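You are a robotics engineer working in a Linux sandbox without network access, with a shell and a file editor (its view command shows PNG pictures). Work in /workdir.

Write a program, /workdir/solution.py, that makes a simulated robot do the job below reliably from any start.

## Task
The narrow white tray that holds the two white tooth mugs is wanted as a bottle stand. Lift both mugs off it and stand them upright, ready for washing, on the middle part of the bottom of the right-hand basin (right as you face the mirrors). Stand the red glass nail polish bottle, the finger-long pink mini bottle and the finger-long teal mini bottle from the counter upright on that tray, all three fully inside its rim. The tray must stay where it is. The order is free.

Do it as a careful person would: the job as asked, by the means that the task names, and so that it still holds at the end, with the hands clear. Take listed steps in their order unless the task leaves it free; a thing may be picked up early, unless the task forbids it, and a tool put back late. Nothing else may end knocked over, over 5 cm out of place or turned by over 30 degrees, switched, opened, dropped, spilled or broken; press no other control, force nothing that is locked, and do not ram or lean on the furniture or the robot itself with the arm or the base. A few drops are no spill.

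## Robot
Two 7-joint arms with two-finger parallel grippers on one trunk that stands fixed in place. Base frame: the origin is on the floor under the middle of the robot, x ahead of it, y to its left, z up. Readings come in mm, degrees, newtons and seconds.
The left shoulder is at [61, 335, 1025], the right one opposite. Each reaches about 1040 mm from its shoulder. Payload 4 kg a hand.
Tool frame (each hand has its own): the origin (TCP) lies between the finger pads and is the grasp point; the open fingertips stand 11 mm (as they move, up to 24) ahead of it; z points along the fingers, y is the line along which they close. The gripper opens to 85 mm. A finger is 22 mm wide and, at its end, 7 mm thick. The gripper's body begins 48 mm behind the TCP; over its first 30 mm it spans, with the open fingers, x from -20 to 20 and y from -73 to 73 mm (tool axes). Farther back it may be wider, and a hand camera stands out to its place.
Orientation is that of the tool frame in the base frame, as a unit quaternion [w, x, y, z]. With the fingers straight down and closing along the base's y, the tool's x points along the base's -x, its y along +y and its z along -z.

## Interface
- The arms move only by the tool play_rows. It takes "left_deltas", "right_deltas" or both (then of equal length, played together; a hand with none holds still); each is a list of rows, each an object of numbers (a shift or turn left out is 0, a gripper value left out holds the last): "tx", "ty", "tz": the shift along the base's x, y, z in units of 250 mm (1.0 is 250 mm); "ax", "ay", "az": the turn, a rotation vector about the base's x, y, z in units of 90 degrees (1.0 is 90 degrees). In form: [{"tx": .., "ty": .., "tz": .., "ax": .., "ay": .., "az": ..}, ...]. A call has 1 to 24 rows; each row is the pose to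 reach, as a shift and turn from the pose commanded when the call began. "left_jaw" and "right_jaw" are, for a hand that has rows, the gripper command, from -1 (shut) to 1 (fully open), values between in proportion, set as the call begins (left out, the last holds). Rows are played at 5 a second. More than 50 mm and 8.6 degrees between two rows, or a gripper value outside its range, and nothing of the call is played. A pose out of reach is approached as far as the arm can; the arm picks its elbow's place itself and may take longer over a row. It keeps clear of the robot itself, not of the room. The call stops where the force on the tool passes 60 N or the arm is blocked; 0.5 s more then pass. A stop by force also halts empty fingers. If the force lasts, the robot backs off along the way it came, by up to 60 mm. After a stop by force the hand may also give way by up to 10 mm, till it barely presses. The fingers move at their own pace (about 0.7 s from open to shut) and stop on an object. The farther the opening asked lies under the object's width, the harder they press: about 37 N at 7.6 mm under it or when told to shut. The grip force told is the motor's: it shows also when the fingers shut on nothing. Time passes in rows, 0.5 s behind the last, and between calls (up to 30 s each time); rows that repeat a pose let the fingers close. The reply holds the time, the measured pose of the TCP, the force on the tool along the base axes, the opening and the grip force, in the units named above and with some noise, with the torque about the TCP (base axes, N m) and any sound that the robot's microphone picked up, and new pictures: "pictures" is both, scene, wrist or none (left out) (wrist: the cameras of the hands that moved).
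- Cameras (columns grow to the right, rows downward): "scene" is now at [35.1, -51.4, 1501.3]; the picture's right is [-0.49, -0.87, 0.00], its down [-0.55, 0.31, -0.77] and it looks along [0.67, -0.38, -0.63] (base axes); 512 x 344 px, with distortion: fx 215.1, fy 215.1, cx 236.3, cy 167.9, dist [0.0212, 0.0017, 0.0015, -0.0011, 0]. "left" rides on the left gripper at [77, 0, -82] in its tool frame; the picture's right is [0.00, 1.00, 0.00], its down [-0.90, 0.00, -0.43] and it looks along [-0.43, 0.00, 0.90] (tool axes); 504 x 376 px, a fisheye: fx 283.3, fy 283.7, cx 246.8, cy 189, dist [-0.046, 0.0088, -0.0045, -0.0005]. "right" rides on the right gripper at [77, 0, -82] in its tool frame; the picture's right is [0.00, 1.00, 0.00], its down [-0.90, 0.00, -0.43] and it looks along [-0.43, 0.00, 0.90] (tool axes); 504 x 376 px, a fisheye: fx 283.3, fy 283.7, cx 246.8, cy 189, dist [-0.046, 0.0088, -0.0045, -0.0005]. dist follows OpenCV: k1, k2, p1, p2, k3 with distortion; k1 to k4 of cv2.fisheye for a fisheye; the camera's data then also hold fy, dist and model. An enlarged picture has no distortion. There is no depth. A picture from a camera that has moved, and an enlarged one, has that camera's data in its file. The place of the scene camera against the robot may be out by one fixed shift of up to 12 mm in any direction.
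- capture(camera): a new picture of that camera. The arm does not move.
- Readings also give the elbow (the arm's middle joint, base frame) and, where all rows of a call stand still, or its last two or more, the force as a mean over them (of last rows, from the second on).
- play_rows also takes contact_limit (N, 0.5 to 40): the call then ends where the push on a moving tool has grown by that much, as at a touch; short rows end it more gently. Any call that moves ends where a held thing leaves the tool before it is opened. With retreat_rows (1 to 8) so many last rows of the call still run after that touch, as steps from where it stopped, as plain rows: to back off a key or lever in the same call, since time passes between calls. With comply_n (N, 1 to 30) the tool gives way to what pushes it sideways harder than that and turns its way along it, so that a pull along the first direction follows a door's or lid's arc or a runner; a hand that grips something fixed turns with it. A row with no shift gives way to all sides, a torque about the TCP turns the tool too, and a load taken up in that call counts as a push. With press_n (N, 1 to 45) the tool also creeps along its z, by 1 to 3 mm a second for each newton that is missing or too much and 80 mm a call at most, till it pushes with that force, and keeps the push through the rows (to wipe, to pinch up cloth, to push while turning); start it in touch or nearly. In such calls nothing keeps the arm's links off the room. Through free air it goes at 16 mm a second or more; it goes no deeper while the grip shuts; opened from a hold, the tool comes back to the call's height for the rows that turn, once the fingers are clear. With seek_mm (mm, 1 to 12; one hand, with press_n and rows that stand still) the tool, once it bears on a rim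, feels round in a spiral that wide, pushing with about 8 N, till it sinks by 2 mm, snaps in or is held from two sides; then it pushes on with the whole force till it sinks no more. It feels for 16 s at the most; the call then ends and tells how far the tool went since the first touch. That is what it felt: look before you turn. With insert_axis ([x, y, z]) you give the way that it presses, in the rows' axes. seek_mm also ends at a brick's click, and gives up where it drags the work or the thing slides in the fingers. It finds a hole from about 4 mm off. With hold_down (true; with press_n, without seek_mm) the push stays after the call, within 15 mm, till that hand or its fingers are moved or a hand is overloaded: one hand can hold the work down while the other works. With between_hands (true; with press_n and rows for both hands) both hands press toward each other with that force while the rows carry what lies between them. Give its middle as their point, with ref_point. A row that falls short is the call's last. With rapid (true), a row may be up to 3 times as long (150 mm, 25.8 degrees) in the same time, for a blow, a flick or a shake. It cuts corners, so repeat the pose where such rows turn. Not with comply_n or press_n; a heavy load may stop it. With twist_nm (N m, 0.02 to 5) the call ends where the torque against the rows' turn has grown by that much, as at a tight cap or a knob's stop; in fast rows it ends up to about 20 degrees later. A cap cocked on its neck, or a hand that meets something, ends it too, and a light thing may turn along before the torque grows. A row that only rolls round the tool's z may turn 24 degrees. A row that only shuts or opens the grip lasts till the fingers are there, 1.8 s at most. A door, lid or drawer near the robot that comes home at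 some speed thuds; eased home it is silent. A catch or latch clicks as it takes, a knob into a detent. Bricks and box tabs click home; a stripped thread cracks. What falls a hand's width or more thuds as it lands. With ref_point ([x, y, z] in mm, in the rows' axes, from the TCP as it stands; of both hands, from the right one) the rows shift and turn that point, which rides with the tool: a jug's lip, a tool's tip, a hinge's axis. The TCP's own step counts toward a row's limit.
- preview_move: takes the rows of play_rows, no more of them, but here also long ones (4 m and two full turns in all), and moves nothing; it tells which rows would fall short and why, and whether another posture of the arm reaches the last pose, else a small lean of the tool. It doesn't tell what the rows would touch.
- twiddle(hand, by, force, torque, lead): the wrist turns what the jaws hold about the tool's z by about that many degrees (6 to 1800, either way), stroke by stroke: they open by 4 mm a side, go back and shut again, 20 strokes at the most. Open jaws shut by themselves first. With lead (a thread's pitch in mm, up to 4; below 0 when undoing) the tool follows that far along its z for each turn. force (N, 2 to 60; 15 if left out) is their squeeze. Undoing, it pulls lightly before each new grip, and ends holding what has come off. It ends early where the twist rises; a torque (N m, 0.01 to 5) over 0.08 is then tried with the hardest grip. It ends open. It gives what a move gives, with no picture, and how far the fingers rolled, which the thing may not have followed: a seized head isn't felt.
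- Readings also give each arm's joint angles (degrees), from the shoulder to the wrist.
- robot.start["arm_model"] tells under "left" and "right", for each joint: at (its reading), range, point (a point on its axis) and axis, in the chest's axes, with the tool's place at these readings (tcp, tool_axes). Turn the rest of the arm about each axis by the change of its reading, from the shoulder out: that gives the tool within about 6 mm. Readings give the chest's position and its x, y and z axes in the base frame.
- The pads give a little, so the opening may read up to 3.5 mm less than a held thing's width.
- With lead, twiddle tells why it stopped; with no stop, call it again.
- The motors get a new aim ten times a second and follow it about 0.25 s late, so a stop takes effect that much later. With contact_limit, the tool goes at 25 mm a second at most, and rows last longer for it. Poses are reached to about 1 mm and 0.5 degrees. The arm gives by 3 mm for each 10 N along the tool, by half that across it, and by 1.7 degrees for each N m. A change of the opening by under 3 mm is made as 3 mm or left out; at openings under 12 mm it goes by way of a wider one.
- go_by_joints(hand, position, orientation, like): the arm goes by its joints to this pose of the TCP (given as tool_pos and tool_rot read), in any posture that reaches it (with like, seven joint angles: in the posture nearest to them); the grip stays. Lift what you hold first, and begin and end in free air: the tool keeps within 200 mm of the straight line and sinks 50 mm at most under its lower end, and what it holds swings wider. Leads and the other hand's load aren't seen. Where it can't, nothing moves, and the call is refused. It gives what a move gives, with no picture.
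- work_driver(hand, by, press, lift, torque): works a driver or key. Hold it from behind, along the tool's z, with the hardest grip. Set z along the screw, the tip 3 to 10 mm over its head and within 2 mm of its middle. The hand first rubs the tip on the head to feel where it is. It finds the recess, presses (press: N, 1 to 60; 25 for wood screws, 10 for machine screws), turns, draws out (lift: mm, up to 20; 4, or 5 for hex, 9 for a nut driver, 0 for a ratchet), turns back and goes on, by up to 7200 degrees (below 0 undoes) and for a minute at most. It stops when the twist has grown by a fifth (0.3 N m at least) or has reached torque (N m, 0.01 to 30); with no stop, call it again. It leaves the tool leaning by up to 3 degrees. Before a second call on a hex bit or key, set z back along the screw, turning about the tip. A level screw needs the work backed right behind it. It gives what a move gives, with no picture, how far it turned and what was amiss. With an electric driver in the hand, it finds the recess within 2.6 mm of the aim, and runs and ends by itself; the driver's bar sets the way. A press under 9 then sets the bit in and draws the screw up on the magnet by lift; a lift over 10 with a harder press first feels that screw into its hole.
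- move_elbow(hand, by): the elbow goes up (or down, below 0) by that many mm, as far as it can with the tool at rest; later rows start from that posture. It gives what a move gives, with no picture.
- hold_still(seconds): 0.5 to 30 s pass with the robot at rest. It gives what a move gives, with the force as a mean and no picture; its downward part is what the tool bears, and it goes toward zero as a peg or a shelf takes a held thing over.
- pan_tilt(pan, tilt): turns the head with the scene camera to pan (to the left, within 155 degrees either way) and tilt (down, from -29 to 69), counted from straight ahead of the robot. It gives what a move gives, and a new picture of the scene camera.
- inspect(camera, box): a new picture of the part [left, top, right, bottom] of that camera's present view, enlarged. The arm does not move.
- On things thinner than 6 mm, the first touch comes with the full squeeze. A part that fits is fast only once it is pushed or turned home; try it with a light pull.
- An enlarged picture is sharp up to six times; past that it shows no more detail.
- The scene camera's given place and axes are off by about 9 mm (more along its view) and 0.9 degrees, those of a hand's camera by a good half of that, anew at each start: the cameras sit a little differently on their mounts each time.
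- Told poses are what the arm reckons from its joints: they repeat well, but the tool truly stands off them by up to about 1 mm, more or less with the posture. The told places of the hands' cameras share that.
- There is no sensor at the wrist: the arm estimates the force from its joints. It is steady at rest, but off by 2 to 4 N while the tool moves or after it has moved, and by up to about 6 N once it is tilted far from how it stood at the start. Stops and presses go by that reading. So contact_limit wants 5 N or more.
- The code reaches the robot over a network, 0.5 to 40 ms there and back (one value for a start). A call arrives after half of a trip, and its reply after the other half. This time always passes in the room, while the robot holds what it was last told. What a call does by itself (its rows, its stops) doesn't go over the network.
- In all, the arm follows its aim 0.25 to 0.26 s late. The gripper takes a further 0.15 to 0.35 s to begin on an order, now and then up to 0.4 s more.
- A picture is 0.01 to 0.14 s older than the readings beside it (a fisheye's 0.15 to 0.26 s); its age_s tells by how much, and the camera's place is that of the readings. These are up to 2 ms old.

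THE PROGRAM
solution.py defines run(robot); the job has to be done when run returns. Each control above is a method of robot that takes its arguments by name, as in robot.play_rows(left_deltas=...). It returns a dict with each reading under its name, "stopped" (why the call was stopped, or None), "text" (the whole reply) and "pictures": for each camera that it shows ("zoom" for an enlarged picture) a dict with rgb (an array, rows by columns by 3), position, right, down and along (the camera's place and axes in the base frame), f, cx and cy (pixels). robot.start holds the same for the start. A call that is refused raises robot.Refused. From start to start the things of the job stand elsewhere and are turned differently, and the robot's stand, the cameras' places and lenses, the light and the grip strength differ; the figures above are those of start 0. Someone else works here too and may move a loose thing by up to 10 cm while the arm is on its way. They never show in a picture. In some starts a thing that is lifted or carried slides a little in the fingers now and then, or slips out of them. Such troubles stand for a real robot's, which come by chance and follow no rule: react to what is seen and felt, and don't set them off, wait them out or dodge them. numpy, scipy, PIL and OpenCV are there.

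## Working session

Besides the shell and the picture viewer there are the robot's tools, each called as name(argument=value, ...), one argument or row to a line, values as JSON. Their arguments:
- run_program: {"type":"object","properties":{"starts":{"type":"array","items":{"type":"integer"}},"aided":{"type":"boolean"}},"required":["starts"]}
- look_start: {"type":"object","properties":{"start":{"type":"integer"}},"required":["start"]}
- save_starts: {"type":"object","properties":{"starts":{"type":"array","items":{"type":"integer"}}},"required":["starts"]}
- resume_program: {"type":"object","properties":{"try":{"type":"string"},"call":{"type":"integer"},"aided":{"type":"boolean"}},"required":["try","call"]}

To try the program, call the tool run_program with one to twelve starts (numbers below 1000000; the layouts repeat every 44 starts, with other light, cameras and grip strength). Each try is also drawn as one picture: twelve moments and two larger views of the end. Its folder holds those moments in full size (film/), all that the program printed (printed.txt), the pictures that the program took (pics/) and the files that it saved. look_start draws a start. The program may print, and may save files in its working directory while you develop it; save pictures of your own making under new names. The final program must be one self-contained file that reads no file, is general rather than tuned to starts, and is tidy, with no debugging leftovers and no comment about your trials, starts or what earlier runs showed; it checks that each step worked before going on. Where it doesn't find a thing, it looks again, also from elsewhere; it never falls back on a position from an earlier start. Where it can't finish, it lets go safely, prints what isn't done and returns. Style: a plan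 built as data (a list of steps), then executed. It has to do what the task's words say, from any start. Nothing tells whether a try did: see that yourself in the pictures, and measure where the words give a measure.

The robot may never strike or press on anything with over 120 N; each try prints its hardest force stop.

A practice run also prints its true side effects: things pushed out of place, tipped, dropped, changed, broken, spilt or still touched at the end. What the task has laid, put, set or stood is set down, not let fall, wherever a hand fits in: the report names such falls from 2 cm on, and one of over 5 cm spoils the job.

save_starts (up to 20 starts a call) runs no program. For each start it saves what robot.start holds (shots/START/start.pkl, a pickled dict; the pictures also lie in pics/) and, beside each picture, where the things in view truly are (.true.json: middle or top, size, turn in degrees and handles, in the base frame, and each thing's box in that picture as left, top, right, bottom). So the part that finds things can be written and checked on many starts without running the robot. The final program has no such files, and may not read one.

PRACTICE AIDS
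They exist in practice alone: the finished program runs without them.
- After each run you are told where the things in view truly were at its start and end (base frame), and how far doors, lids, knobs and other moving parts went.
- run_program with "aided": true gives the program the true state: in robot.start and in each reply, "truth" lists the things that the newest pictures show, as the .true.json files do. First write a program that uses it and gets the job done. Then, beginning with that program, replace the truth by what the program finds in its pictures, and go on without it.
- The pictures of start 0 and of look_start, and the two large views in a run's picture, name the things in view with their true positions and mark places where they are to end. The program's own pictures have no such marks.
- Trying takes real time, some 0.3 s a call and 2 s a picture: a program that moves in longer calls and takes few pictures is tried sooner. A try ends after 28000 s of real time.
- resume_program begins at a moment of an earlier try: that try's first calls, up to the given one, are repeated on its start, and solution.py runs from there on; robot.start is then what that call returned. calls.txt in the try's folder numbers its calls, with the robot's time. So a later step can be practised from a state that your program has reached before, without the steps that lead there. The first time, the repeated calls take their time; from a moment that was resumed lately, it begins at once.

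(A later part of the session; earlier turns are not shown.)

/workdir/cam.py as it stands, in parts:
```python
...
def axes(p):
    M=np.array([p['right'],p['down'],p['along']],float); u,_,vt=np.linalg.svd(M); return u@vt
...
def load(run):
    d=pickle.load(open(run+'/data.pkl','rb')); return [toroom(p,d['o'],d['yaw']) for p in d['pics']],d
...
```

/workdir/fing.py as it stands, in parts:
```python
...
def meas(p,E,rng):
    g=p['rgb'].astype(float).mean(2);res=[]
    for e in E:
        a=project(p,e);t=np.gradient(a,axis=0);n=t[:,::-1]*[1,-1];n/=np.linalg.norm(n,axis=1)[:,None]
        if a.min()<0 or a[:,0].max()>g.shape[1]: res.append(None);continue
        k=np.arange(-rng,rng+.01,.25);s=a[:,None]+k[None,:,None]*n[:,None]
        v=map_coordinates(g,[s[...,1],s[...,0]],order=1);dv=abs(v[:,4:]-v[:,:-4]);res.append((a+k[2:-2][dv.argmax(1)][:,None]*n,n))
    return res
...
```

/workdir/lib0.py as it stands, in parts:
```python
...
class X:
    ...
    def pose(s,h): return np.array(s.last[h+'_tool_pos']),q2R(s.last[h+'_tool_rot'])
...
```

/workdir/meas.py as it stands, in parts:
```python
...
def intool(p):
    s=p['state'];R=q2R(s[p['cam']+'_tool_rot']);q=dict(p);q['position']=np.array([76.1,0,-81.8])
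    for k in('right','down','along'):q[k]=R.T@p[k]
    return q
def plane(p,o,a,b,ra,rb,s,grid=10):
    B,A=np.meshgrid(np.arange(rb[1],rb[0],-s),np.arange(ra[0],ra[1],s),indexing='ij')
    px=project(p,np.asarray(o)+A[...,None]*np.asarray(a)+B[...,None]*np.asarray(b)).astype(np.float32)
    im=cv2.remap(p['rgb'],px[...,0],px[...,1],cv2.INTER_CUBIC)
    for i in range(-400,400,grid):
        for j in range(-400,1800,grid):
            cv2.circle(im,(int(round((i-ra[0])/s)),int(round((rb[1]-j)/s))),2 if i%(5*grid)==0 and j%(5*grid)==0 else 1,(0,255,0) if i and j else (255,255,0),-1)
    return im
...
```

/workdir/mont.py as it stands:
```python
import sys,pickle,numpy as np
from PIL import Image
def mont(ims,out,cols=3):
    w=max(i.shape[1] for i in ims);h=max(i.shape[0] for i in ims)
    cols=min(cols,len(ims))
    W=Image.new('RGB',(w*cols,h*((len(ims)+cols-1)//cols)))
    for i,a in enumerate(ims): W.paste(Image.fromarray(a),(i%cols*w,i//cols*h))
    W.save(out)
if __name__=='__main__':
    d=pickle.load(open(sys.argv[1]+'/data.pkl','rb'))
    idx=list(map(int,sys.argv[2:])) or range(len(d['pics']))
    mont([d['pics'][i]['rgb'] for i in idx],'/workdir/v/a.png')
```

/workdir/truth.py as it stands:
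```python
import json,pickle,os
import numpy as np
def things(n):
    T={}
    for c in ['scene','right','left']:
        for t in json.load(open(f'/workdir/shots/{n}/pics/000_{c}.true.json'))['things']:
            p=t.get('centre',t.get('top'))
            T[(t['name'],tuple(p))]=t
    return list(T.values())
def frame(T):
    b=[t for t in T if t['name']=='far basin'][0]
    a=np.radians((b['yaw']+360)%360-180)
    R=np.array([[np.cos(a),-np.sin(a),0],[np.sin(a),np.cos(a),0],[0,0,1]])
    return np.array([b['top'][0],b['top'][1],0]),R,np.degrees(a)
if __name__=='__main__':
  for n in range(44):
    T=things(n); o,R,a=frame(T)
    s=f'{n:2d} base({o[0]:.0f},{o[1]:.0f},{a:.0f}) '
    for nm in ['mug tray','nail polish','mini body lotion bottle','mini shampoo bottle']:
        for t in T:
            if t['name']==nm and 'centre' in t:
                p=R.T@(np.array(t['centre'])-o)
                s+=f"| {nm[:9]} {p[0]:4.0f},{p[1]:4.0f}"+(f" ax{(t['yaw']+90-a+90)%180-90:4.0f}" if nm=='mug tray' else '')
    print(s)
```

View /workdir/v/a.png

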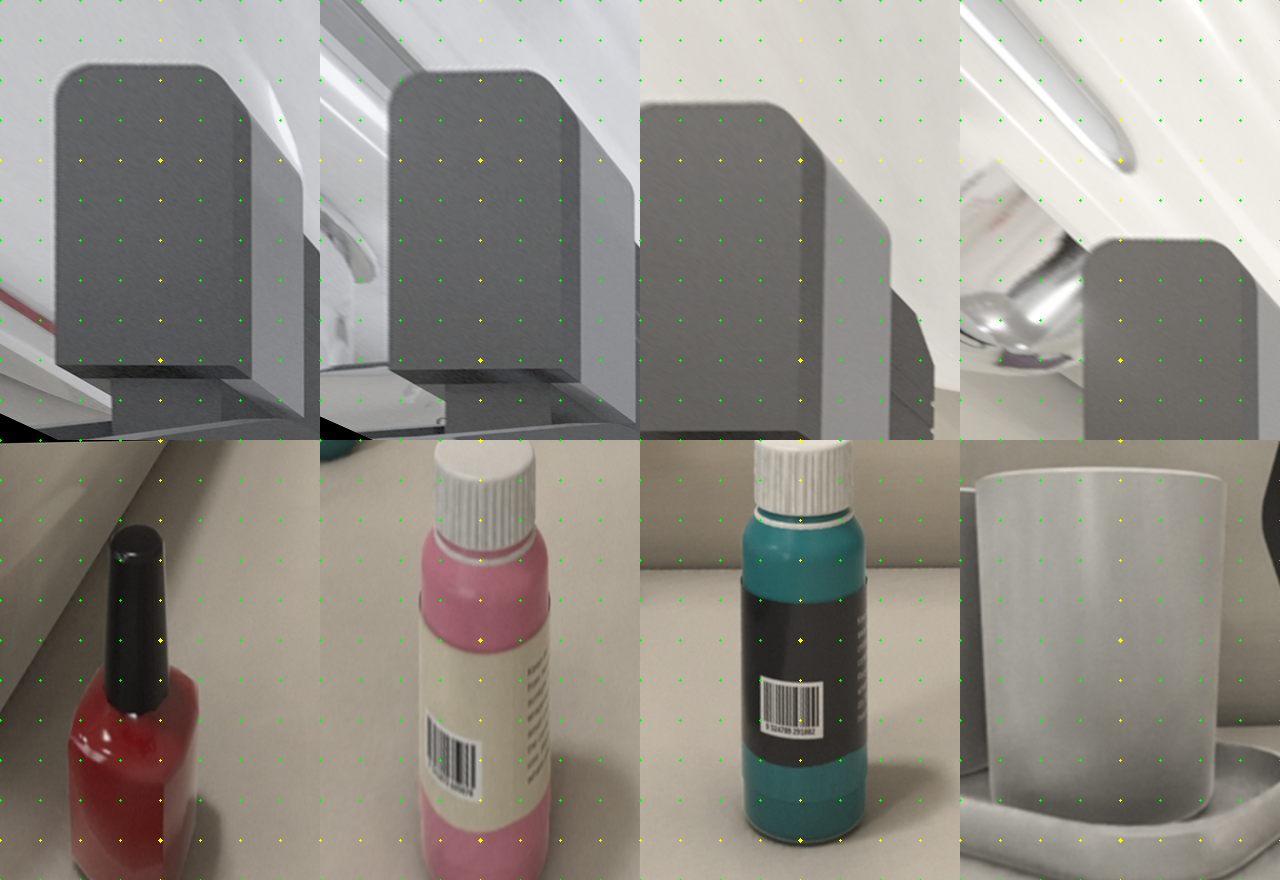

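```bash
mkdir -p /workdir/src; cd /workdir/src; cat > a_head.py <<'E'
"""Move two tooth mugs from their tray into the basin and stand three small bottles on the tray.

Lengths are in mm and angles in degrees. Once the right-hand basin has been found, all work is done
in its frame: the origin lies on the floor under the middle of its bottom, u points to the wall,
v to the left and z up.
"""
import itertools
from dataclasses import dataclass, field

import cv2
import numpy as np
from scipy.spatial.transform import Rotation

UP = np.array([0.0, 0.0, 1.0])


# ---------------------------------------------------------------- geometry

def unit(vectors):
    vectors = np.asarray(vectors, float)
    return vectors / np.maximum(np.linalg.norm(vectors, axis=-1, keepdims=True), 1e-9)


def about_z(degrees):
    a = np.radians(np.asarray(degrees, float))
    c, s, o = np.cos(a), np.sin(a), np.zeros_like(a)
    return np.stack([c, -s, o, s, c, o, o, o, o + 1], -1).reshape(a.shape + (3, 3))


def about_y(degrees):
    a = np.radians(np.asarray(degrees, float))
    c, s, o = np.cos(a), np.sin(a), np.zeros_like(a)
    return np.stack([c, o, s, o, o + 1, o, -s, o, c], -1).reshape(a.shape + (3, 3))


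def from_vector(degrees):
    return Rotation.from_rotvec(degrees, degrees=True).as_matrix()


def to_vector(matrix):
    return Rotation.from_matrix(matrix).as_rotvec(degrees=True)


def wrap(degrees, period=360.0):
    return (degrees + period / 2) % period - period / 2


def grid(*axes):
    return np.stack(np.meshgrid(*axes, indexing="ij"), -1).reshape(-1, len(axes)).astype(float)


@dataclass
class Pose:
    """A place and an orientation; the columns of turn are the frame's axes."""
    place: np.ndarray
    turn: np.ndarray

    def __matmul__(self, other):
        return Pose(self.place + self.turn @ other.place, self.turn @ other.turn)

    def inverse(self):
        return Pose(-self.turn.T @ self.place, self.turn.T)

    def apply(self, points):
        return np.asarray(points, float) @ self.turn.T + self.place

    def shifted(self, by):
        return Pose(self.place + by, self.turn)

    def toward(self, other, part):
        swing = to_vector(other.turn @ self.turn.T)
        return Pose(self.place + (other.place - self.place) * part, from_vector(swing * part) @ self.turn)

    def gap(self, other):
        """Distance and angle to another pose."""
        return np.linalg.norm(other.place - self.place), np.linalg.norm(to_vector(other.turn @ self.turn.T))


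def flat_pose(u, v, yaw=0.0, z=0.0):
    return Pose(np.array([u, v, z], float), about_z(yaw))


def tool_turn(heading, tilt, roll=0.0):
    """Fingers leaning by tilt from straight down toward heading; with no roll the camera is underneath."""
    return about_z(heading) @ about_y(-tilt) @ np.diag([-1.0, 1.0, -1.0]) @ about_z(roll)


E
cat > c_view.py <<'E'
# ---------------------------------------------------------------- pictures

class View:
    """A picture with its camera's pose (axes: right, down, along) in some frame."""

    def __init__(self, picture, pose):
        self.picture, self.pose = picture, pose
        self.rgb = np.asarray(picture["rgb"], np.float32)
        self.focal = np.array([picture["f"], picture.get("fy", picture["f"])], np.float32)
        self.centre = np.array([picture["cx"], picture["cy"]], np.float32)
        self.size = np.array(self.rgb.shape[1::-1])
        self.blind = np.zeros(self.rgb.shape[:2], np.float32)
        self._edges = {}

    @staticmethod
    def told_pose(picture):
        left, _, right = np.linalg.svd(np.array([picture[k] for k in ("right", "down", "along")], float).T)
        return Pose(np.array(picture["position"], float), left @ right)

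    def lens(self, local):
        """Pixels of points given in the camera's own axes."""
        x, y, z = local[..., 0], local[..., 1], local[..., 2]
        k = [float(c) for c in self.picture.get("dist", ())]
        if self.picture.get("model") == "fisheye":
            radius = np.hypot(x, y) + 1e-6
            angle = np.minimum(np.arctan2(radius, z), 1.3)
            square = angle * angle
            scale = angle * (1 + square * (k[0] + square * (k[1] + square * (k[2] + square * k[3])))) / radius
            a, b = x * scale, y * scale
        else:
            z = np.maximum(z, 1e-2)
            a, b = np.clip(x / z, -4, 4), np.clip(y / z, -4, 4)
            if k:
                square = np.minimum(a * a + b * b, 3.0)
                scale = 1 + square * (k[0] + square * (k[1] + square * k[4]))
                a, b = (a * scale + 2 * k[2] * a * b + k[3] * (square + 2 * a * a),
                        b * scale + k[2] * (square + 2 * b * b) + 2 * k[3] * a * b)
        return np.stack([a, b], -1) * self.focal + self.centre

    def local(self, points):
        return (np.asarray(points, np.float32) - self.pose.place.astype(np.float32)) @ self.pose.turn.astype(np.float32)

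    def project(self, points):
        return self.lens(self.local(points))

    def pixels_per_mm(self, point):
        return self.focal[0] / np.linalg.norm(point - self.pose.place)

    @staticmethod
    def sample(image, pixels, outside=0.0):
        flat = pixels.reshape(-1, 2).astype(np.float32)
        count = len(flat)
        flat = np.concatenate([flat, np.zeros((-count % 1024, 2), np.float32)]).reshape(-1, 1024, 2)
        values = cv2.remap(image, flat, None, cv2.INTER_LINEAR, borderValue=(outside,) * 4)
        return values.reshape((-1,) + image.shape[2:])[:count].reshape(pixels.shape[:-1] + image.shape[2:])

    def sees(self, pixels):
        return 1 - self.sample(self.blind, pixels, outside=1.0)

    def edges(self, blur):
        """Thin edges as double-angle direction vectors, spread over blur pixels; a clear edge has length 1."""
        if not self._edges:
            smooth = cv2.GaussianBlur(np.sqrt(self.rgb + 4), (0, 0), 1.0)
            gx, gy = (cv2.Sobel(smooth, cv2.CV_32F, *order, scale=1 / 8) for order in ((1, 0), (0, 1)))
            xx, yy, xy = (gx * gx).mean(2), (gy * gy).mean(2), (gx * gy).mean(2)
            direction = np.dstack([xx - yy, 2 * xy])
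            strength = np.sqrt(np.linalg.norm(direction, axis=2))
            angle = np.arctan2(direction[..., 1], direction[..., 0]) / 2
            step = np.dstack([np.cos(angle), np.sin(angle)])
            here = grid(np.arange(self.size[1]), np.arange(self.size[0]))[:, ::-1].reshape(step.shape)
            ridge = (strength >= self.sample(strength, here + step)) & (strength > self.sample(strength, here - step))
            noise = 3 * np.percentile(strength, 30) + 0.004
            weight = ridge * strength ** 2 / (strength ** 2 + noise ** 2) * (1 - self.blind)
            self._edges[0] = (unit(direction) * weight[..., None]).astype(np.float32)
        blur = round(max(float(blur), 0.8), 1)
        if blur not in self._edges:
            self._edges[blur] = cv2.GaussianBlur(self._edges[0], (0, 0), blur) * (2.3 * blur)
        return self._edges[blur]

    def match(self, points, tangents, shown, blur, local=False):
        """How well each outline (one per row of points) lies on the picture's edges, from 0 to about 1."""
        to_pixels = self.lens if local else self.project
        pixels = to_pixels(points)
        along = to_pixels(points + tangents) - pixels
        dx, dy = along[..., 0], along[..., 1]
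        found = self.sample(self.edges(blur), pixels)
        agree = (found[..., 0] * (dy * dy - dx * dx) - found[..., 1] * 2 * dx * dy) / (dx * dx + dy * dy + 1e-9)
        shown = np.broadcast_to(shown, agree.shape)
        seen = shown * self.sees(pixels)
        return (np.clip(agree, -0.3, 1.0) * seen).sum(-1) / (0.7 * seen.sum(-1) + 0.3 * shown.sum(-1) + 1e-6)


def in_chunks(score, guesses, *args):
    return np.concatenate([score(guesses[i:i + 1500], *args) for i in range(0, len(guesses), 1500)])


def peaks(guesses, scores, apart, count):
    """The best guesses that lie at least apart (a value per column) from each other."""
    scores, best = scores.copy(), []
    while len(best) < count and np.isfinite(scores.max()):
        best.append(guesses[scores.argmax()])
        scores[(np.abs(guesses - best[-1]) < apart).all(1)] = -np.inf
    return best


def polish_guess(score, guess, spread, blurs, samples=160):
    """Climb to the nearest peak of score(guesses, blur) while the edges get sharper."""
    random = np.random.default_rng(0)
    guess, cover = np.array(guess, float), np.diag(np.square(np.asarray(spread, float)))
    for blur in np.repeat(blurs, 3):
        tries = random.multivariate_normal(guess, cover, samples, method="eigh")
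        tries[0] = guess
        elite = tries[np.argsort(-score(tries, blur))[:samples // 10]]
        cover = 0.2 * cover + (elite - guess).T @ (elite - guess) / len(elite)
        guess = elite.mean(0)
    return guess, float(score(guess[None], blurs[-1])[0])


# ---------------------------------------------------------------- outlines

def line(start, end, count):
    points = np.linspace(start, end, count)
    return points, np.tile(unit(points[-1] - points[0]), (count, 1))


def rounded_box(half_u, half_v, radius, z, step):
    """Points and tangents round a level rectangle with round corners."""
    pieces = []
    for quarter in range(4):
        a, b = (half_u, half_v) if quarter % 2 == 0 else (half_v, half_u)
        angles = np.radians(np.arange(0.5, count := max(2, round(1.57 * radius / step))) * 90 / count)
        ring = np.stack([np.cos(angles), np.sin(angles), 0 * angles], 1)
        arc = (ring * radius + [a - radius, b - radius, z], np.cross(UP, ring))
        side = line([a, radius - b, z], [a, b - radius, z], max(2, round(2 * (b - radius) / step)))
        pieces += [(p @ about_z(90 * quarter).T, t @ about_z(90 * quarter).T) for p, t in (side, arc)]
    return joined(pieces)


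def joined(pieces):
    return tuple(np.concatenate(part) for part in zip(*pieces))


def laid_out(points, guesses, shift=True):
    """Model points under each guess of (u, v, yaw)."""
    turned = points @ np.swapaxes(about_z(guesses[:, 2]), 1, 2)
    return turned + guesses[:, None, :3] * [1, 1, 0] if shift else turned


def finger_outline(width):
    """The edges of both open pads that the hand's own camera sees against the background."""
    pieces = []
    for side in (-1, 1):
        inner, outer = side * width / 2, side * (width / 2 + 7.4)
        pieces += [line([-11, inner, -24], [-11, inner, 6], 16),
                   line([-7, inner, 11.4], [7, inner, 11.4], 12),
                   line([10.25, inner + side, 9.7], [10.25, outer - side, 9.7], 10),
                   line([11, outer, 0], [11, outer, 7], 6)]
    return joined(pieces)


def camera_error(view, width):
    """How a hand camera truly sits, against its told pose, from where its fingers show (view: tool frame)."""
    points, tangents = finger_outline(width)
    points, tangents = view.local(points), tangents @ view.pose.turn
    behind = points + np.cross(tangents, unit(points)) * 1.5
    ahead = 2 * points - behind
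    usual = np.array([4.0, 4.0, 4.0, 0.3, 0.3, 0.7])
    grey = cv2.GaussianBlur(view.rgb.mean(2), (0, 0), 1.0)

    def score(errors, blur):
        turns = from_vector(errors[:, 3:])
        moved = [(p - errors[:, None, :3]) @ turns for p in (points, behind, ahead)]
        one, other = (view.sample(grey, view.lens(p)) for p in moved[1:])
        contrast = np.minimum(np.abs(one - other) / (one + other + 1), 0.4).mean(1)
        return (view.match(moved[0], tangents @ turns, 1.0, blur, local=True) + contrast
                - 0.004 * np.square(errors / usual).sum(1))

    steps = np.arange(-9, 9.1, 1.0)
    guesses = grid(steps, steps, steps[::2], [0], [0], [0])
    guess = guesses[in_chunks(score, guesses, 2.0).argmax()]
    error, quality = polish_guess(score, guess, [1, 1, 1.5, 0.2, 0.2, 0.6], (2.0, 1.4, 1.0, 1.0, 1.0), 300)
    return Pose(error[:3], from_vector(error[3:])), quality


E
cd ..; cat > dev.py <<'E'
import glob,pickle,sys,time,json
import numpy as np
np.set_printoptions(precision=2,suppress=True,linewidth=170)
exec(''.join(open(f).read() for f in sorted(glob.glob('/workdir/src/[a-y]_*.py'))))
import truth
from mont import mont
def tpose(s,h):
    q=s[h+'_tool_rot'];return Pose(np.array(s[h+'_tool_pos']),Rotation.from_quat([*q[1:],q[0]]).as_matrix())
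def start(n): return pickle.load(open(f'/workdir/shots/{n}/start.pkl','rb'))
def true_room(n):
    o,R,a=truth.frame(truth.things(n));return Pose(o,R)
def draw(view,pts,col=(0,255,0),im=None,k=1):
    if im is None: im=cv2.resize(view.rgb.astype(np.uint8),None,fx=k,fy=k,interpolation=cv2.INTER_CUBIC)
    for p in view.project(np.reshape(pts,(-1,3))): cv2.circle(im,(int(round((p[0]+.5)*k-.5)),int(round((p[1]+.5)*k-.5))),1,col,-1)
    return im
def runviews(run,err=None,i0=0):
    d=pickle.load(open(run+'/data.pkl','rb'));room=flat_pose(d['o'][0],d['o'][1],d['yaw'])
    p=d['pics'][i0];h=p['cam']
    if err is None:
        err,q=camera_error(View(p,tpose(p['state'],h).inverse()@View.told_pose(p)),p['state'][h+'_gripper_width']);print('cal',err.place,to_vector(err.turn),q)
    return [View(p,room.inverse()@View.told_pose(p)@(err if p['cam']==h else flat_pose(0,0))) for p in d['pics']],d,room
E
cat > t1.py <<'E'
from dev import *
for run,idx in (('runs/008_start14',[0,9,11,15,20]),('runs/010_start2',[0,3,8,14]),('runs/006_start13',[0,1,2,5,6])):
    d=pickle.load(open(run+'/data.pkl','rb'))
    for i in idx:
        p=d['pics'][i];t=time.time()
        e,q=camera_error(View(p,tpose(p['state'],'right').inverse()@View.told_pose(p)),p['state']['right_gripper_width']);print(run,i,e.place,to_vector(e.turn),round(q,2),round(time.time()-t,2))
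E=[]
for n in range(44):
    s=start(n)
    for h in('left','right'):
        p=s['pictures'][h];e,q=camera_error(View(p,tpose(s,h).inverse()@View.told_pose(p)),s[h+'_gripper_width']);E.append([*e.place,*to_vector(e.turn),q])
E=np.array(E);print(E.mean(0),E.std(0),E.min(0),E.max(0),sep='\n');print(np.sort(E[:,6])[:10])
E
python3 t1.py
```

```text
runs/008_start14 0 [ 1.68 -4.05  4.71] [ 0.31  0.04 -0.65] 1.09 0.24
runs/008_start14 9 [ 1.94 -3.86  4.17] [ 0.35  0.06 -0.65] 0.97 0.23
runs/008_start14 11 [ 1.24 -3.61  4.47] [ 0.35  0.03 -0.6 ] 1.02 0.23
runs/008_start14 15 [ 1.64 -2.19  4.93] [ 0.32  0.05 -0.72] 1.03 0.23
runs/008_start14 20 [ 2.41 -3.41  4.18] [ 0.25 -0.13 -0.39] 1.05 0.23
runs/010_start2 0 [-3.21 -7.85  5.8 ] [ 0.38 -0.07 -0.37] 1.01 0.23
runs/010_start2 3 [-3.19 -7.95  6.29] [ 0.33 -0.15 -0.39] 0.99 0.23
runs/010_start2 8 [-3.45 -7.8   6.11] [ 0.38 -0.09 -0.42] 1.04 0.22
runs/010_start2 14 [-3.01 -8.15  6.15] [ 0.3  -0.07 -0.33] 0.92 0.22
runs/006_start13 0 [-0.07  1.85  8.1 ] [-0.06  0.09 -0.63] 0.8 0.22
runs/006_start13 1 [0.44 1.54 7.68] [-0.13  0.02 -0.45] 0.68 0.21
runs/006_start13 2 [1.08 1.59 8.19] [-0.2  -0.1  -0.62] 0.69 0.21
runs/006_start13 5 [0.44 2.   8.04] [-0.09  0.05 -0.32] 0.78 0.18
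runs/006_start13 6 [-4.05  1.65  8.59] [-0.04 -0.15 -0.19] 0.69 0.18
[ 0.3   0.13 -0.49  0.25  0.02 -0.08  0.99]
[2.96 3.18 6.05 0.09 0.12 0.29 0.09]
[ -6.71  -8.05 -14.57  -0.1   -0.22  -0.89   0.61]
[ 7.65  8.79 12.52  0.43  0.35  0.5   1.1 ]
[0.61 0.64 0.69 0.74 0.84 0.85 0.86 0.87 0.89 0.9 ]
```

```bash
cd /workdir; sed -i 's/guesses = grid(steps, steps, steps\[::2\], \[0\], \[0\], \[0\])/guesses = grid(steps, steps, np.arange(-21, 21.1, 1.5), [0], [0], [0])/; s/steps = np.arange(-9, 9.1, 1.0)/steps = np.arange(-12, 12.1, 1.0)/; s/usual = np.array(\[4.0, 4.0, 4.0, 0.3, 0.3, 0.7\])/usual = np.array([4.0, 4.0, 8.0, 0.3, 0.3, 0.7])/' src/c_view.py; cat > t2.py <<'E'
from dev import *
ims=[]
for run,idx in (('runs/008_start14',[0]),('runs/010_start2',[0]),('runs/006_start13',[0,6])):
    d=pickle.load(open(run+'/data.pkl','rb'))
    for i in idx:
        p=d['pics'][i];t=time.time();P=tpose(p['state'],'right').inverse()@View.told_pose(p);w=p['state']['right_gripper_width']
        e,q=camera_error(View(p,P),w);print(run,i,w,e.place,to_vector(e.turn),round(q,2),round(time.time()-t,2))
        im=draw(View(p,P@e),finger_outline(w)[0],k=4)[900:1340];ims.append(np.hstack([im[:,300:660],im[:,1320:1680]]))
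mont(ims,'v/a.png',2)
E
python3 t2.py
```

```text
runs/008_start14 0 85.2 [ 1.68 -4.06  4.71] [ 0.3   0.03 -0.65] 1.09 0.46
runs/010_start2 0 85.1 [-3.2  -7.88  5.83] [ 0.36 -0.08 -0.37] 1.02 0.48
runs/006_start13 0 85.1 [-1.83  3.87 13.79] [ 0.35 -0.09 -0.43] 0.94 0.46
runs/006_start13 6 85.1 [-1.77  3.55 14.76] [ 0.33  0.01 -0.22] 1.06 0.45
```

View /workdir/v/a.png

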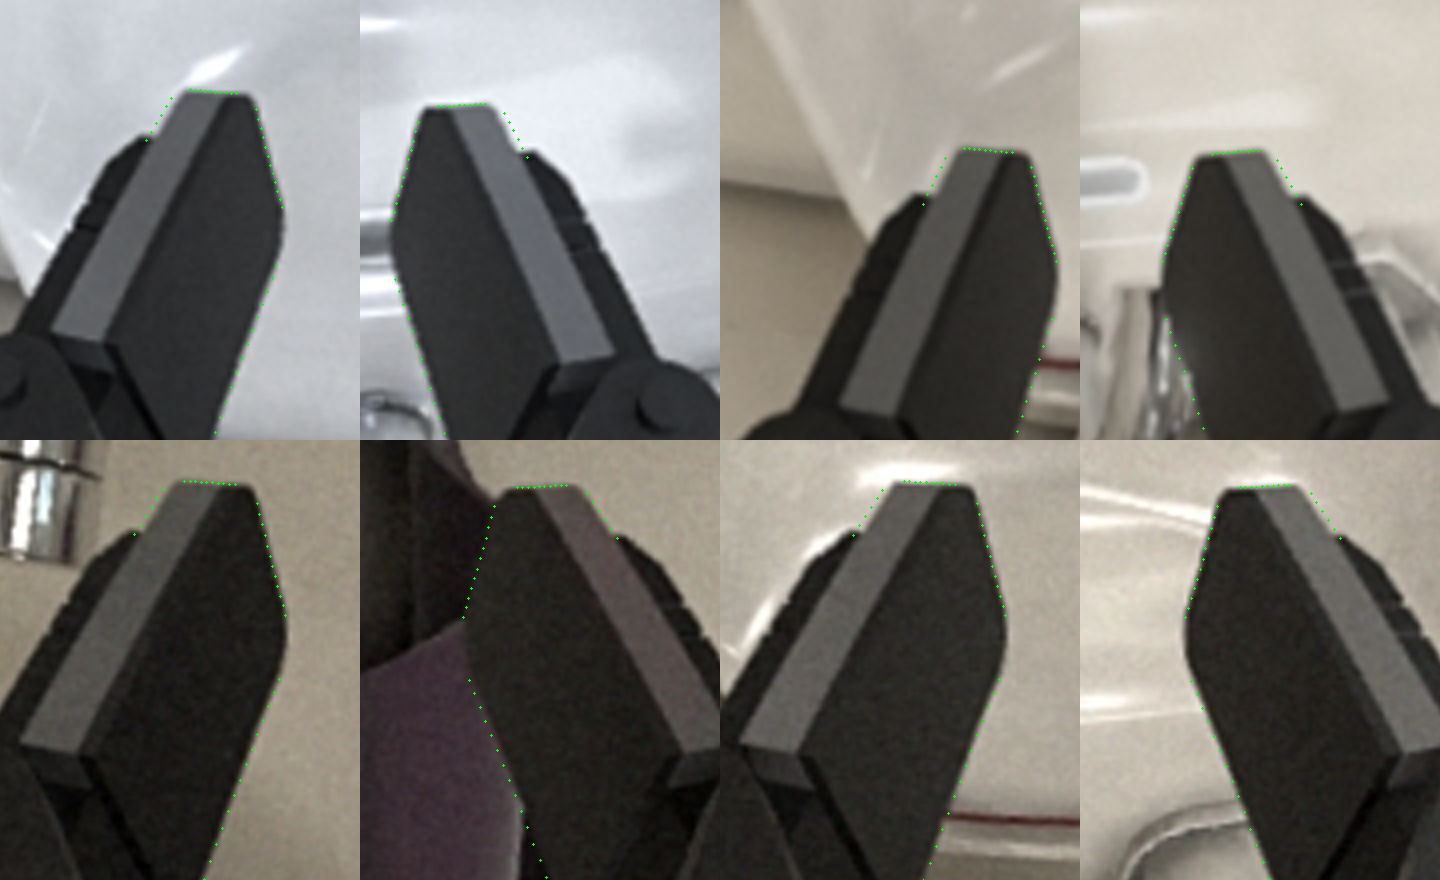

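```bash
cd /workdir; sed -i 's/width \/ 2 + 7.4/width \/ 2 + 6.6/; s/np.clip(agree, -0.3, 1.0)/np.clip(agree, -0.3, 1.25)/; s/0.004 \* np.square/0.002 * np.square/' src/c_view.py; python3 t1.py
```

```text
runs/008_start14 0 [ 1.64 -3.76  4.71] [ 0.42  0.05 -0.67] 1.18 0.46
runs/008_start14 9 [ 1.68 -3.83  4.29] [ 0.34  0.15 -0.71] 1.04 0.46
runs/008_start14 11 [ 1.08 -3.31  4.59] [ 0.45  0.08 -0.68] 1.09 0.45
runs/008_start14 15 [ 1.25 -2.15  5.2 ] [ 0.26  0.21 -0.84] 1.11 0.5
runs/008_start14 20 [ 2.45 -3.38  4.43] [ 0.2  -0.18 -0.4 ] 1.12 0.43
runs/010_start2 0 [-3.15 -7.8   6.  ] [ 0.36 -0.11 -0.37] 1.11 0.44
runs/010_start2 3 [-3.14 -7.89  6.45] [ 0.32 -0.15 -0.38] 1.09 0.57
runs/010_start2 8 [-3.4  -7.73  6.3 ] [ 0.37 -0.13 -0.43] 1.15 0.53
runs/010_start2 14 [-3.11 -8.11  6.43] [ 0.26 -0.05 -0.37] 0.97 0.44
runs/006_start13 0 [-1.83  4.1  14.02] [ 0.4  -0.11 -0.4 ] 1.01 0.43
runs/006_start13 1 [-2.19  3.79 14.06] [ 0.25  0.07 -0.58] 0.97 0.43
runs/006_start13 2 [-0.93  4.12 14.39] [ 0.4  -0.24 -0.39] 0.97 0.41
runs/006_start13 5 [-1.62  4.07 14.16] [ 0.34 -0.07 -0.29] 1.08 0.42
runs/006_start13 6 [-1.87  3.79 14.84] [ 0.43  0.04 -0.24] 1.13 0.49
[ 0.18  0.48 -0.09  0.37  0.03 -0.09  1.08]
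[2.8  3.19 6.65 0.11 0.18 0.31 0.06]
[ -6.82  -8.17 -14.79   0.15  -0.34  -0.92   0.9 ]
[ 5.62  9.19 18.29  0.67  0.44  0.54  1.17]
[0.9  0.91 0.92 0.94 0.96 0.96 0.98 0.99 0.99 1.01]
```

```bash
cd /workdir; python3 - <<'E'
s=open('src/c_view.py').read()
s=s.replace("np.array([4.0, 4.0, 8.0, 0.3, 0.3, 0.7])","np.array([4.0, 4.0, 8.0, 1.0])")
s=s.replace("turns = from_vector(errors[:, 3:])","turns = about_z(errors[:, 3])")
s=s.replace("1.5), [0], [0], [0])","1.5), [0])")
s=s.replace("[1, 1, 1.5, 0.2, 0.2, 0.6], (2.0, 1.4, 1.0, 1.0, 1.0), 300)","[1, 1, 1.5, 0.6], (2.0, 1.4, 1.0, 1.0), 300)")
s=s.replace("from_vector(error[3:])","about_z(error[3])")
open('src/c_view.py','w').write(s)
E
python3 t1.py | sed -n '1,3p;6,7p;15,20p'; cat > t3.py <<'E'
from dev import *
import meas,cam
def asdict(v):
    p=dict(v.picture);p['position']=v.pose.place;p['right'],p['down'],p['along']=v.pose.turn.T;return p
if __name__=='__main__':
    V,d,room=runviews('runs/010_start2');ims=[]
    T={t['name']:room.inverse().apply(t['centre']) for t in d['truth'] if 'centre' in t}
    for i,n in((9,'nail polish'),(11,'mini body lotion bottle'),(13,'mini shampoo bottle')):
        q=asdict(V[i]);o=T[n]*[1,1,0]+[0,0,813];a=np.cross(o-q['position'],[0,0,1]);a/=np.linalg.norm(a);print('elev',np.degrees(np.arcsin(unit(q['position']-T[n])[2])))
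        ims.append(meas.plane(q,o,a,[0,0,1],(-40,40),(-15,105),.25))
    q=asdict(V[17]);o=np.array([871-662-33.5*.656,-33+165-33.5*.755,925]);a=np.cross(o-q['position'],[0,0,1]);a/=np.linalg.norm(a)
    ims.append(meas.plane(q,o,a,[0,0,1],(-40,40),(-15,105),.25))
    R=about_z(-41)
    top=np.hstack(ims)
    q=asdict(V[15]);c=np.array([209,132,0.])
    b=np.hstack([meas.plane(q,c+[0,0,z],R[:,0]*-1,R[:,1],(-53.33,53.33),(-85,85),1/3)[:,:320] for z in (925,937,1004)]+[meas.plane(asdict(V[18]),[-150,-60,1050],[-1,0,0],[0,0,1],(-80,133.33),(-40,300),2/3)[:,:320]])
    mont([top,b],'v/a.png',1)
E
python3 t3.py
```

```text
runs/008_start14 0 [ 1.75 -4.5   5.03] [ 0.    0.   -0.65] 1.17 0.43
runs/008_start14 9 [ 2.01 -4.41  4.55] [ 0.    0.   -0.68] 1.03 0.42
runs/008_start14 11 [ 1.25 -4.11  4.86] [ 0.    0.   -0.66] 1.08 0.51
runs/010_start2 0 [-3.42 -8.43  6.31] [ 0.    0.   -0.43] 1.1 0.43
runs/010_start2 3 [-3.51 -8.43  6.73] [ 0.    0.   -0.44] 1.09 0.66
[ 0.26 -0.2   0.18  0.    0.   -0.08  1.08]
[2.91 3.21 6.65 0.   0.   0.31 0.06]
[ -6.73  -8.43 -14.48   0.     0.    -0.9    0.9 ]
[ 6.03  8.4  18.49  0.    0.    0.5   1.16]
[0.9  0.91 0.91 0.93 0.95 0.96 0.97 0.98 0.98 1.  ]
cal [-3.42 -8.43  6.31] [ 0.    0.   -0.43] 1.1035108010639836
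elev 43.22082909231261
elev 40.93949128493214
elev 21.99360198935562
```

View /workdir/v/a.png

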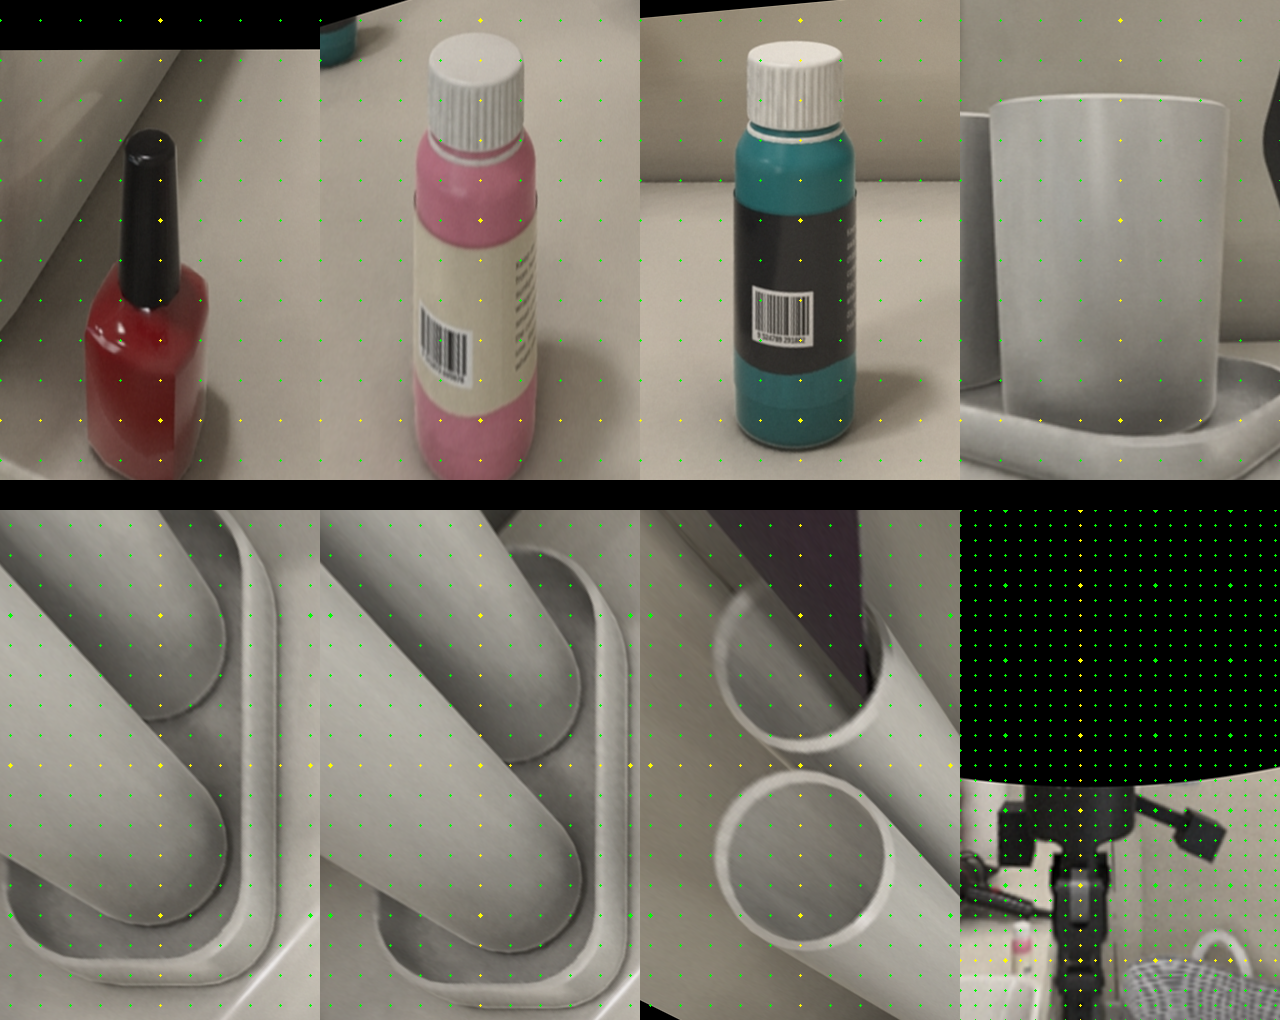

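```bash
cd /workdir; cat > t4.py <<'E'
from dev import *
from t3 import asdict
import meas
A,_,_=runviews('runs/006_start13',i0=6);B,_,_=runviews('runs/008_start14');C,_,_=runviews('runs/010_start2')
V=[A[i] for i in(0,1,2,3,4,5,7)]+[B[i] for i in(20,21,22)]+[C[14],C[16]]
us,vs,zs=np.arange(120,292,4),np.arange(140,381,10),np.arange(970,1261,10)
G=grid(us,vs,zs);no=np.zeros(len(G));yes=np.zeros(len(G))
for v in V:
    g=cv2.GaussianBlur(v.rgb,(0,0),.7);L=g.mean(2);m=(L<85)
    px=v.project(G);s=View.sample(m.astype(np.float32),px,outside=.5);no+=s<.25;yes+=s>.75
O=((no==0)&(yes>=4)).reshape(len(us),len(vs),len(zs))
print('     '+' '.join(f'{v:3d}' for v in vs))
for k in range(len(zs))[::-1]:
    if zs[k]<1120 or k%3==0: print(zs[k],' '.join(f'{us[O[:,j,k].argmax()]:3d}' if O[:,j,k].any() else '  .' for j in range(len(vs))))
a=meas.plane(asdict(C[18]),[0,-5,0],[1,0,0],[0,0,1],(40,300),(900,1100),.5)
import cam
a=[meas.plane(asdict(v),[0,-5,0],[1,0,0],[0,0,1],(40,300),(900,1100),.5) for v in (A[3],A[5])]
b=[meas.plane(asdict(A[7]),[u,0,0],[0,-1,0],[0,0,1],(-260,260),(1100,1500),1,10) for u in (175,)]
mont(a+b,'v/a.png',3)
E
python3 t4.py
```

```text
cal [-1.78  3.1  15.1 ] [ 0.    0.   -0.23] 1.1270095956934614
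cal [ 1.75 -4.5   5.03] [ 0.    0.   -0.65] 1.1744464907475827
cal [-3.42 -8.43  6.31] [ 0.    0.   -0.43] 1.1035108010639836
     140 150 160 170 180 190 200 210 220 230 240 250 260 270 280 290 300 310 320 330 340 350 360 370 380
1240   .   .   .   .   . 244 236 228 220 212 216 184 168 148 152 152 152 156 168 216 228 240 288 256 260
1210   .   . 156 144 128 120 120 124 124 128 136 144 152 160 172 180 192 200 208 224 256 268 224 228 232
1180 124 120 120 128 128 136 140 144 148 156 164 164 176 188 200 204 212 228 232 240 244 252 260 268 288
1150   .   .   . 280 264 164 148 156 160 140 172 176 184 188 196 200 208 216 220 228 236 244 252 256 264
1120   .   .   . 268 248 232 204 184 168 160 168 172 180 184 188 196 200 212 224 236 244 256 268 272 280
1110   .   . 288 272 244 224 204 180 156 160 164 172 176 184 188 192 200 212 220 236 244 256 268 276 288
1100   .   . 284 264 240 220 200 180 156 156 164 168 176 180 188 192 200 216 220 232 244 256 268 280 288
1090   .   . 288 268 240 212 192 172 152 156 160 168 172 180 184 188 196 216 224 236 252 268 280   .   .
1080   .   .   . 264 244 212 192 172 148 152 160 164 172 176 180 188 192 212 236 244 244 260 272 284   .
1070   .   .   . 268 236 212 192 168 152 160 156 160 168 172 180 184 192 208 232 260 244 256 268   .   .
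1060   .   .   . 264 240 216 188 168 164 168 184 172 172 176 180 184 188 208 212 224 240 252   .   .   .
1050   .   .   . 256 244 216 188 172 180 184 196 184 184 188 192 192 196 208 212 252 276   .   .   .   .
1040   .   .   . 252 252 208 184 180 184 188 196 212 200 204 204 208 208 212 232 260 288   .   .   .   .
1030   .   .   . 252 224 204 184 188 196 204 204 216 208 212 220 220 224 236 252 268   .   .   .   .   .
1020   .   .   . 244 224 200 272   .   . 216 216 224 240 220 224 228 236 252 264   .   .   .   .   .   .
1010   .   .   .   . 208 264   .   .   . 260 232 240 248 228 232 240 248 260 276   .   .   .   .   .   .
1000   .   .   .   .   .   .   .   .   .   .   .   .   .   .   .   .   .   .   .   .   .   .   .   .   .
990   .   .   .   .   .   .   .   .   .   .   .   .   .   .   .   .   .   .   .   .   .   .   .   .   .
980   .   .   .   .   .   .   .   .   .   .   .   .   .   .   .   .   .   .   .   .   .   .   .   .   .
970   .   .   .   .   .   .   .   .   .   .   .   .   .   .   .   .   .   .   .   .   .   .   .   .   .
```

View /workdir/v/a.png

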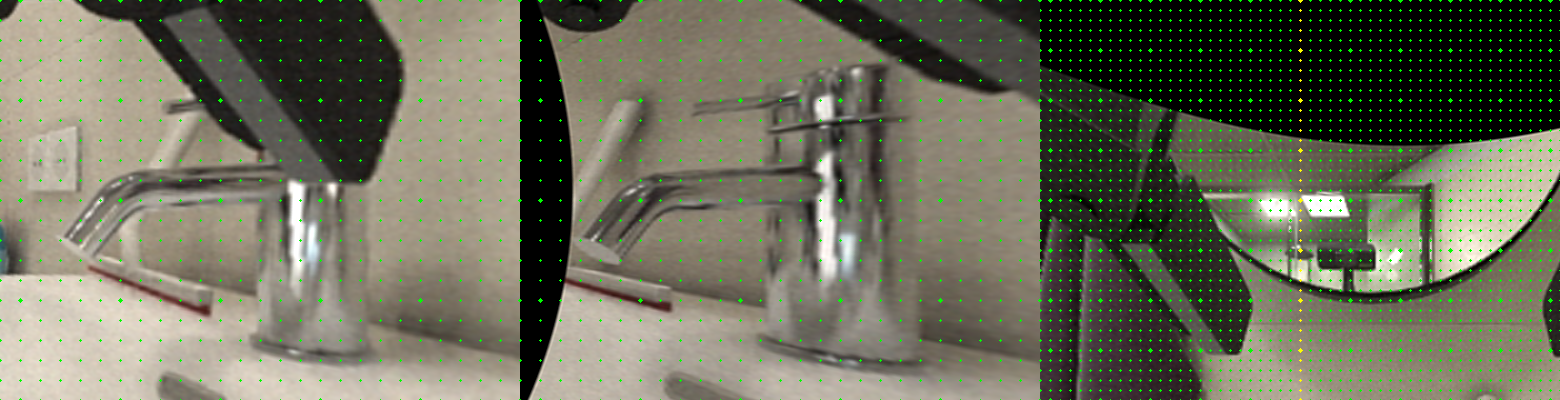

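```bash
cd /workdir; cat > t5.py <<'E'
from dev import *
V=[]
for n in range(44):
    p=start(n)['pictures']['scene'];V.append(View(p,true_room(n).inverse()@View.told_pose(p)))
def med(o,a,b,ra,rb,s):
    B,A=np.meshgrid(np.arange(rb[1],rb[0],-s),np.arange(ra[0],ra[1],s),indexing='ij')
    P=np.asarray(o)+A[...,None]*np.asarray(a)+B[...,None]*np.asarray(b)
    S=np.array([View.sample(v.rgb/v.rgb.mean()*120,v.project(P),outside=np.nan) for v in V])
    im=np.clip(np.nan_to_num(np.nanmedian(S,0)),0,255).astype(np.uint8)
    for i in range(-1500,1500,50):
        for j in range(-400,2000,50):
            cv2.circle(im,(int(round((i-ra[0])/s)),int(round((rb[1]-j)/s))),2 if i%500==0 and j%100==0 else 1,(0,255,0) if i and j else (255,255,0),-1)
    return im
import warnings;warnings.simplefilter('ignore')
R=(-1100,1150)
ims=[med([175,0,0],[0,-1,0],[0,0,1],R,(1100,1600),1.5),med([0,0,925],[0,-1,0],[1,0,0],R,(-200,320),1.5),med([0,0,813],[0,-1,0],[1,0,0],R,(-200,320),1.5)]
mont(ims,'v/a.png',1)
E
python3 t5.py
```

```text
(no output)
```

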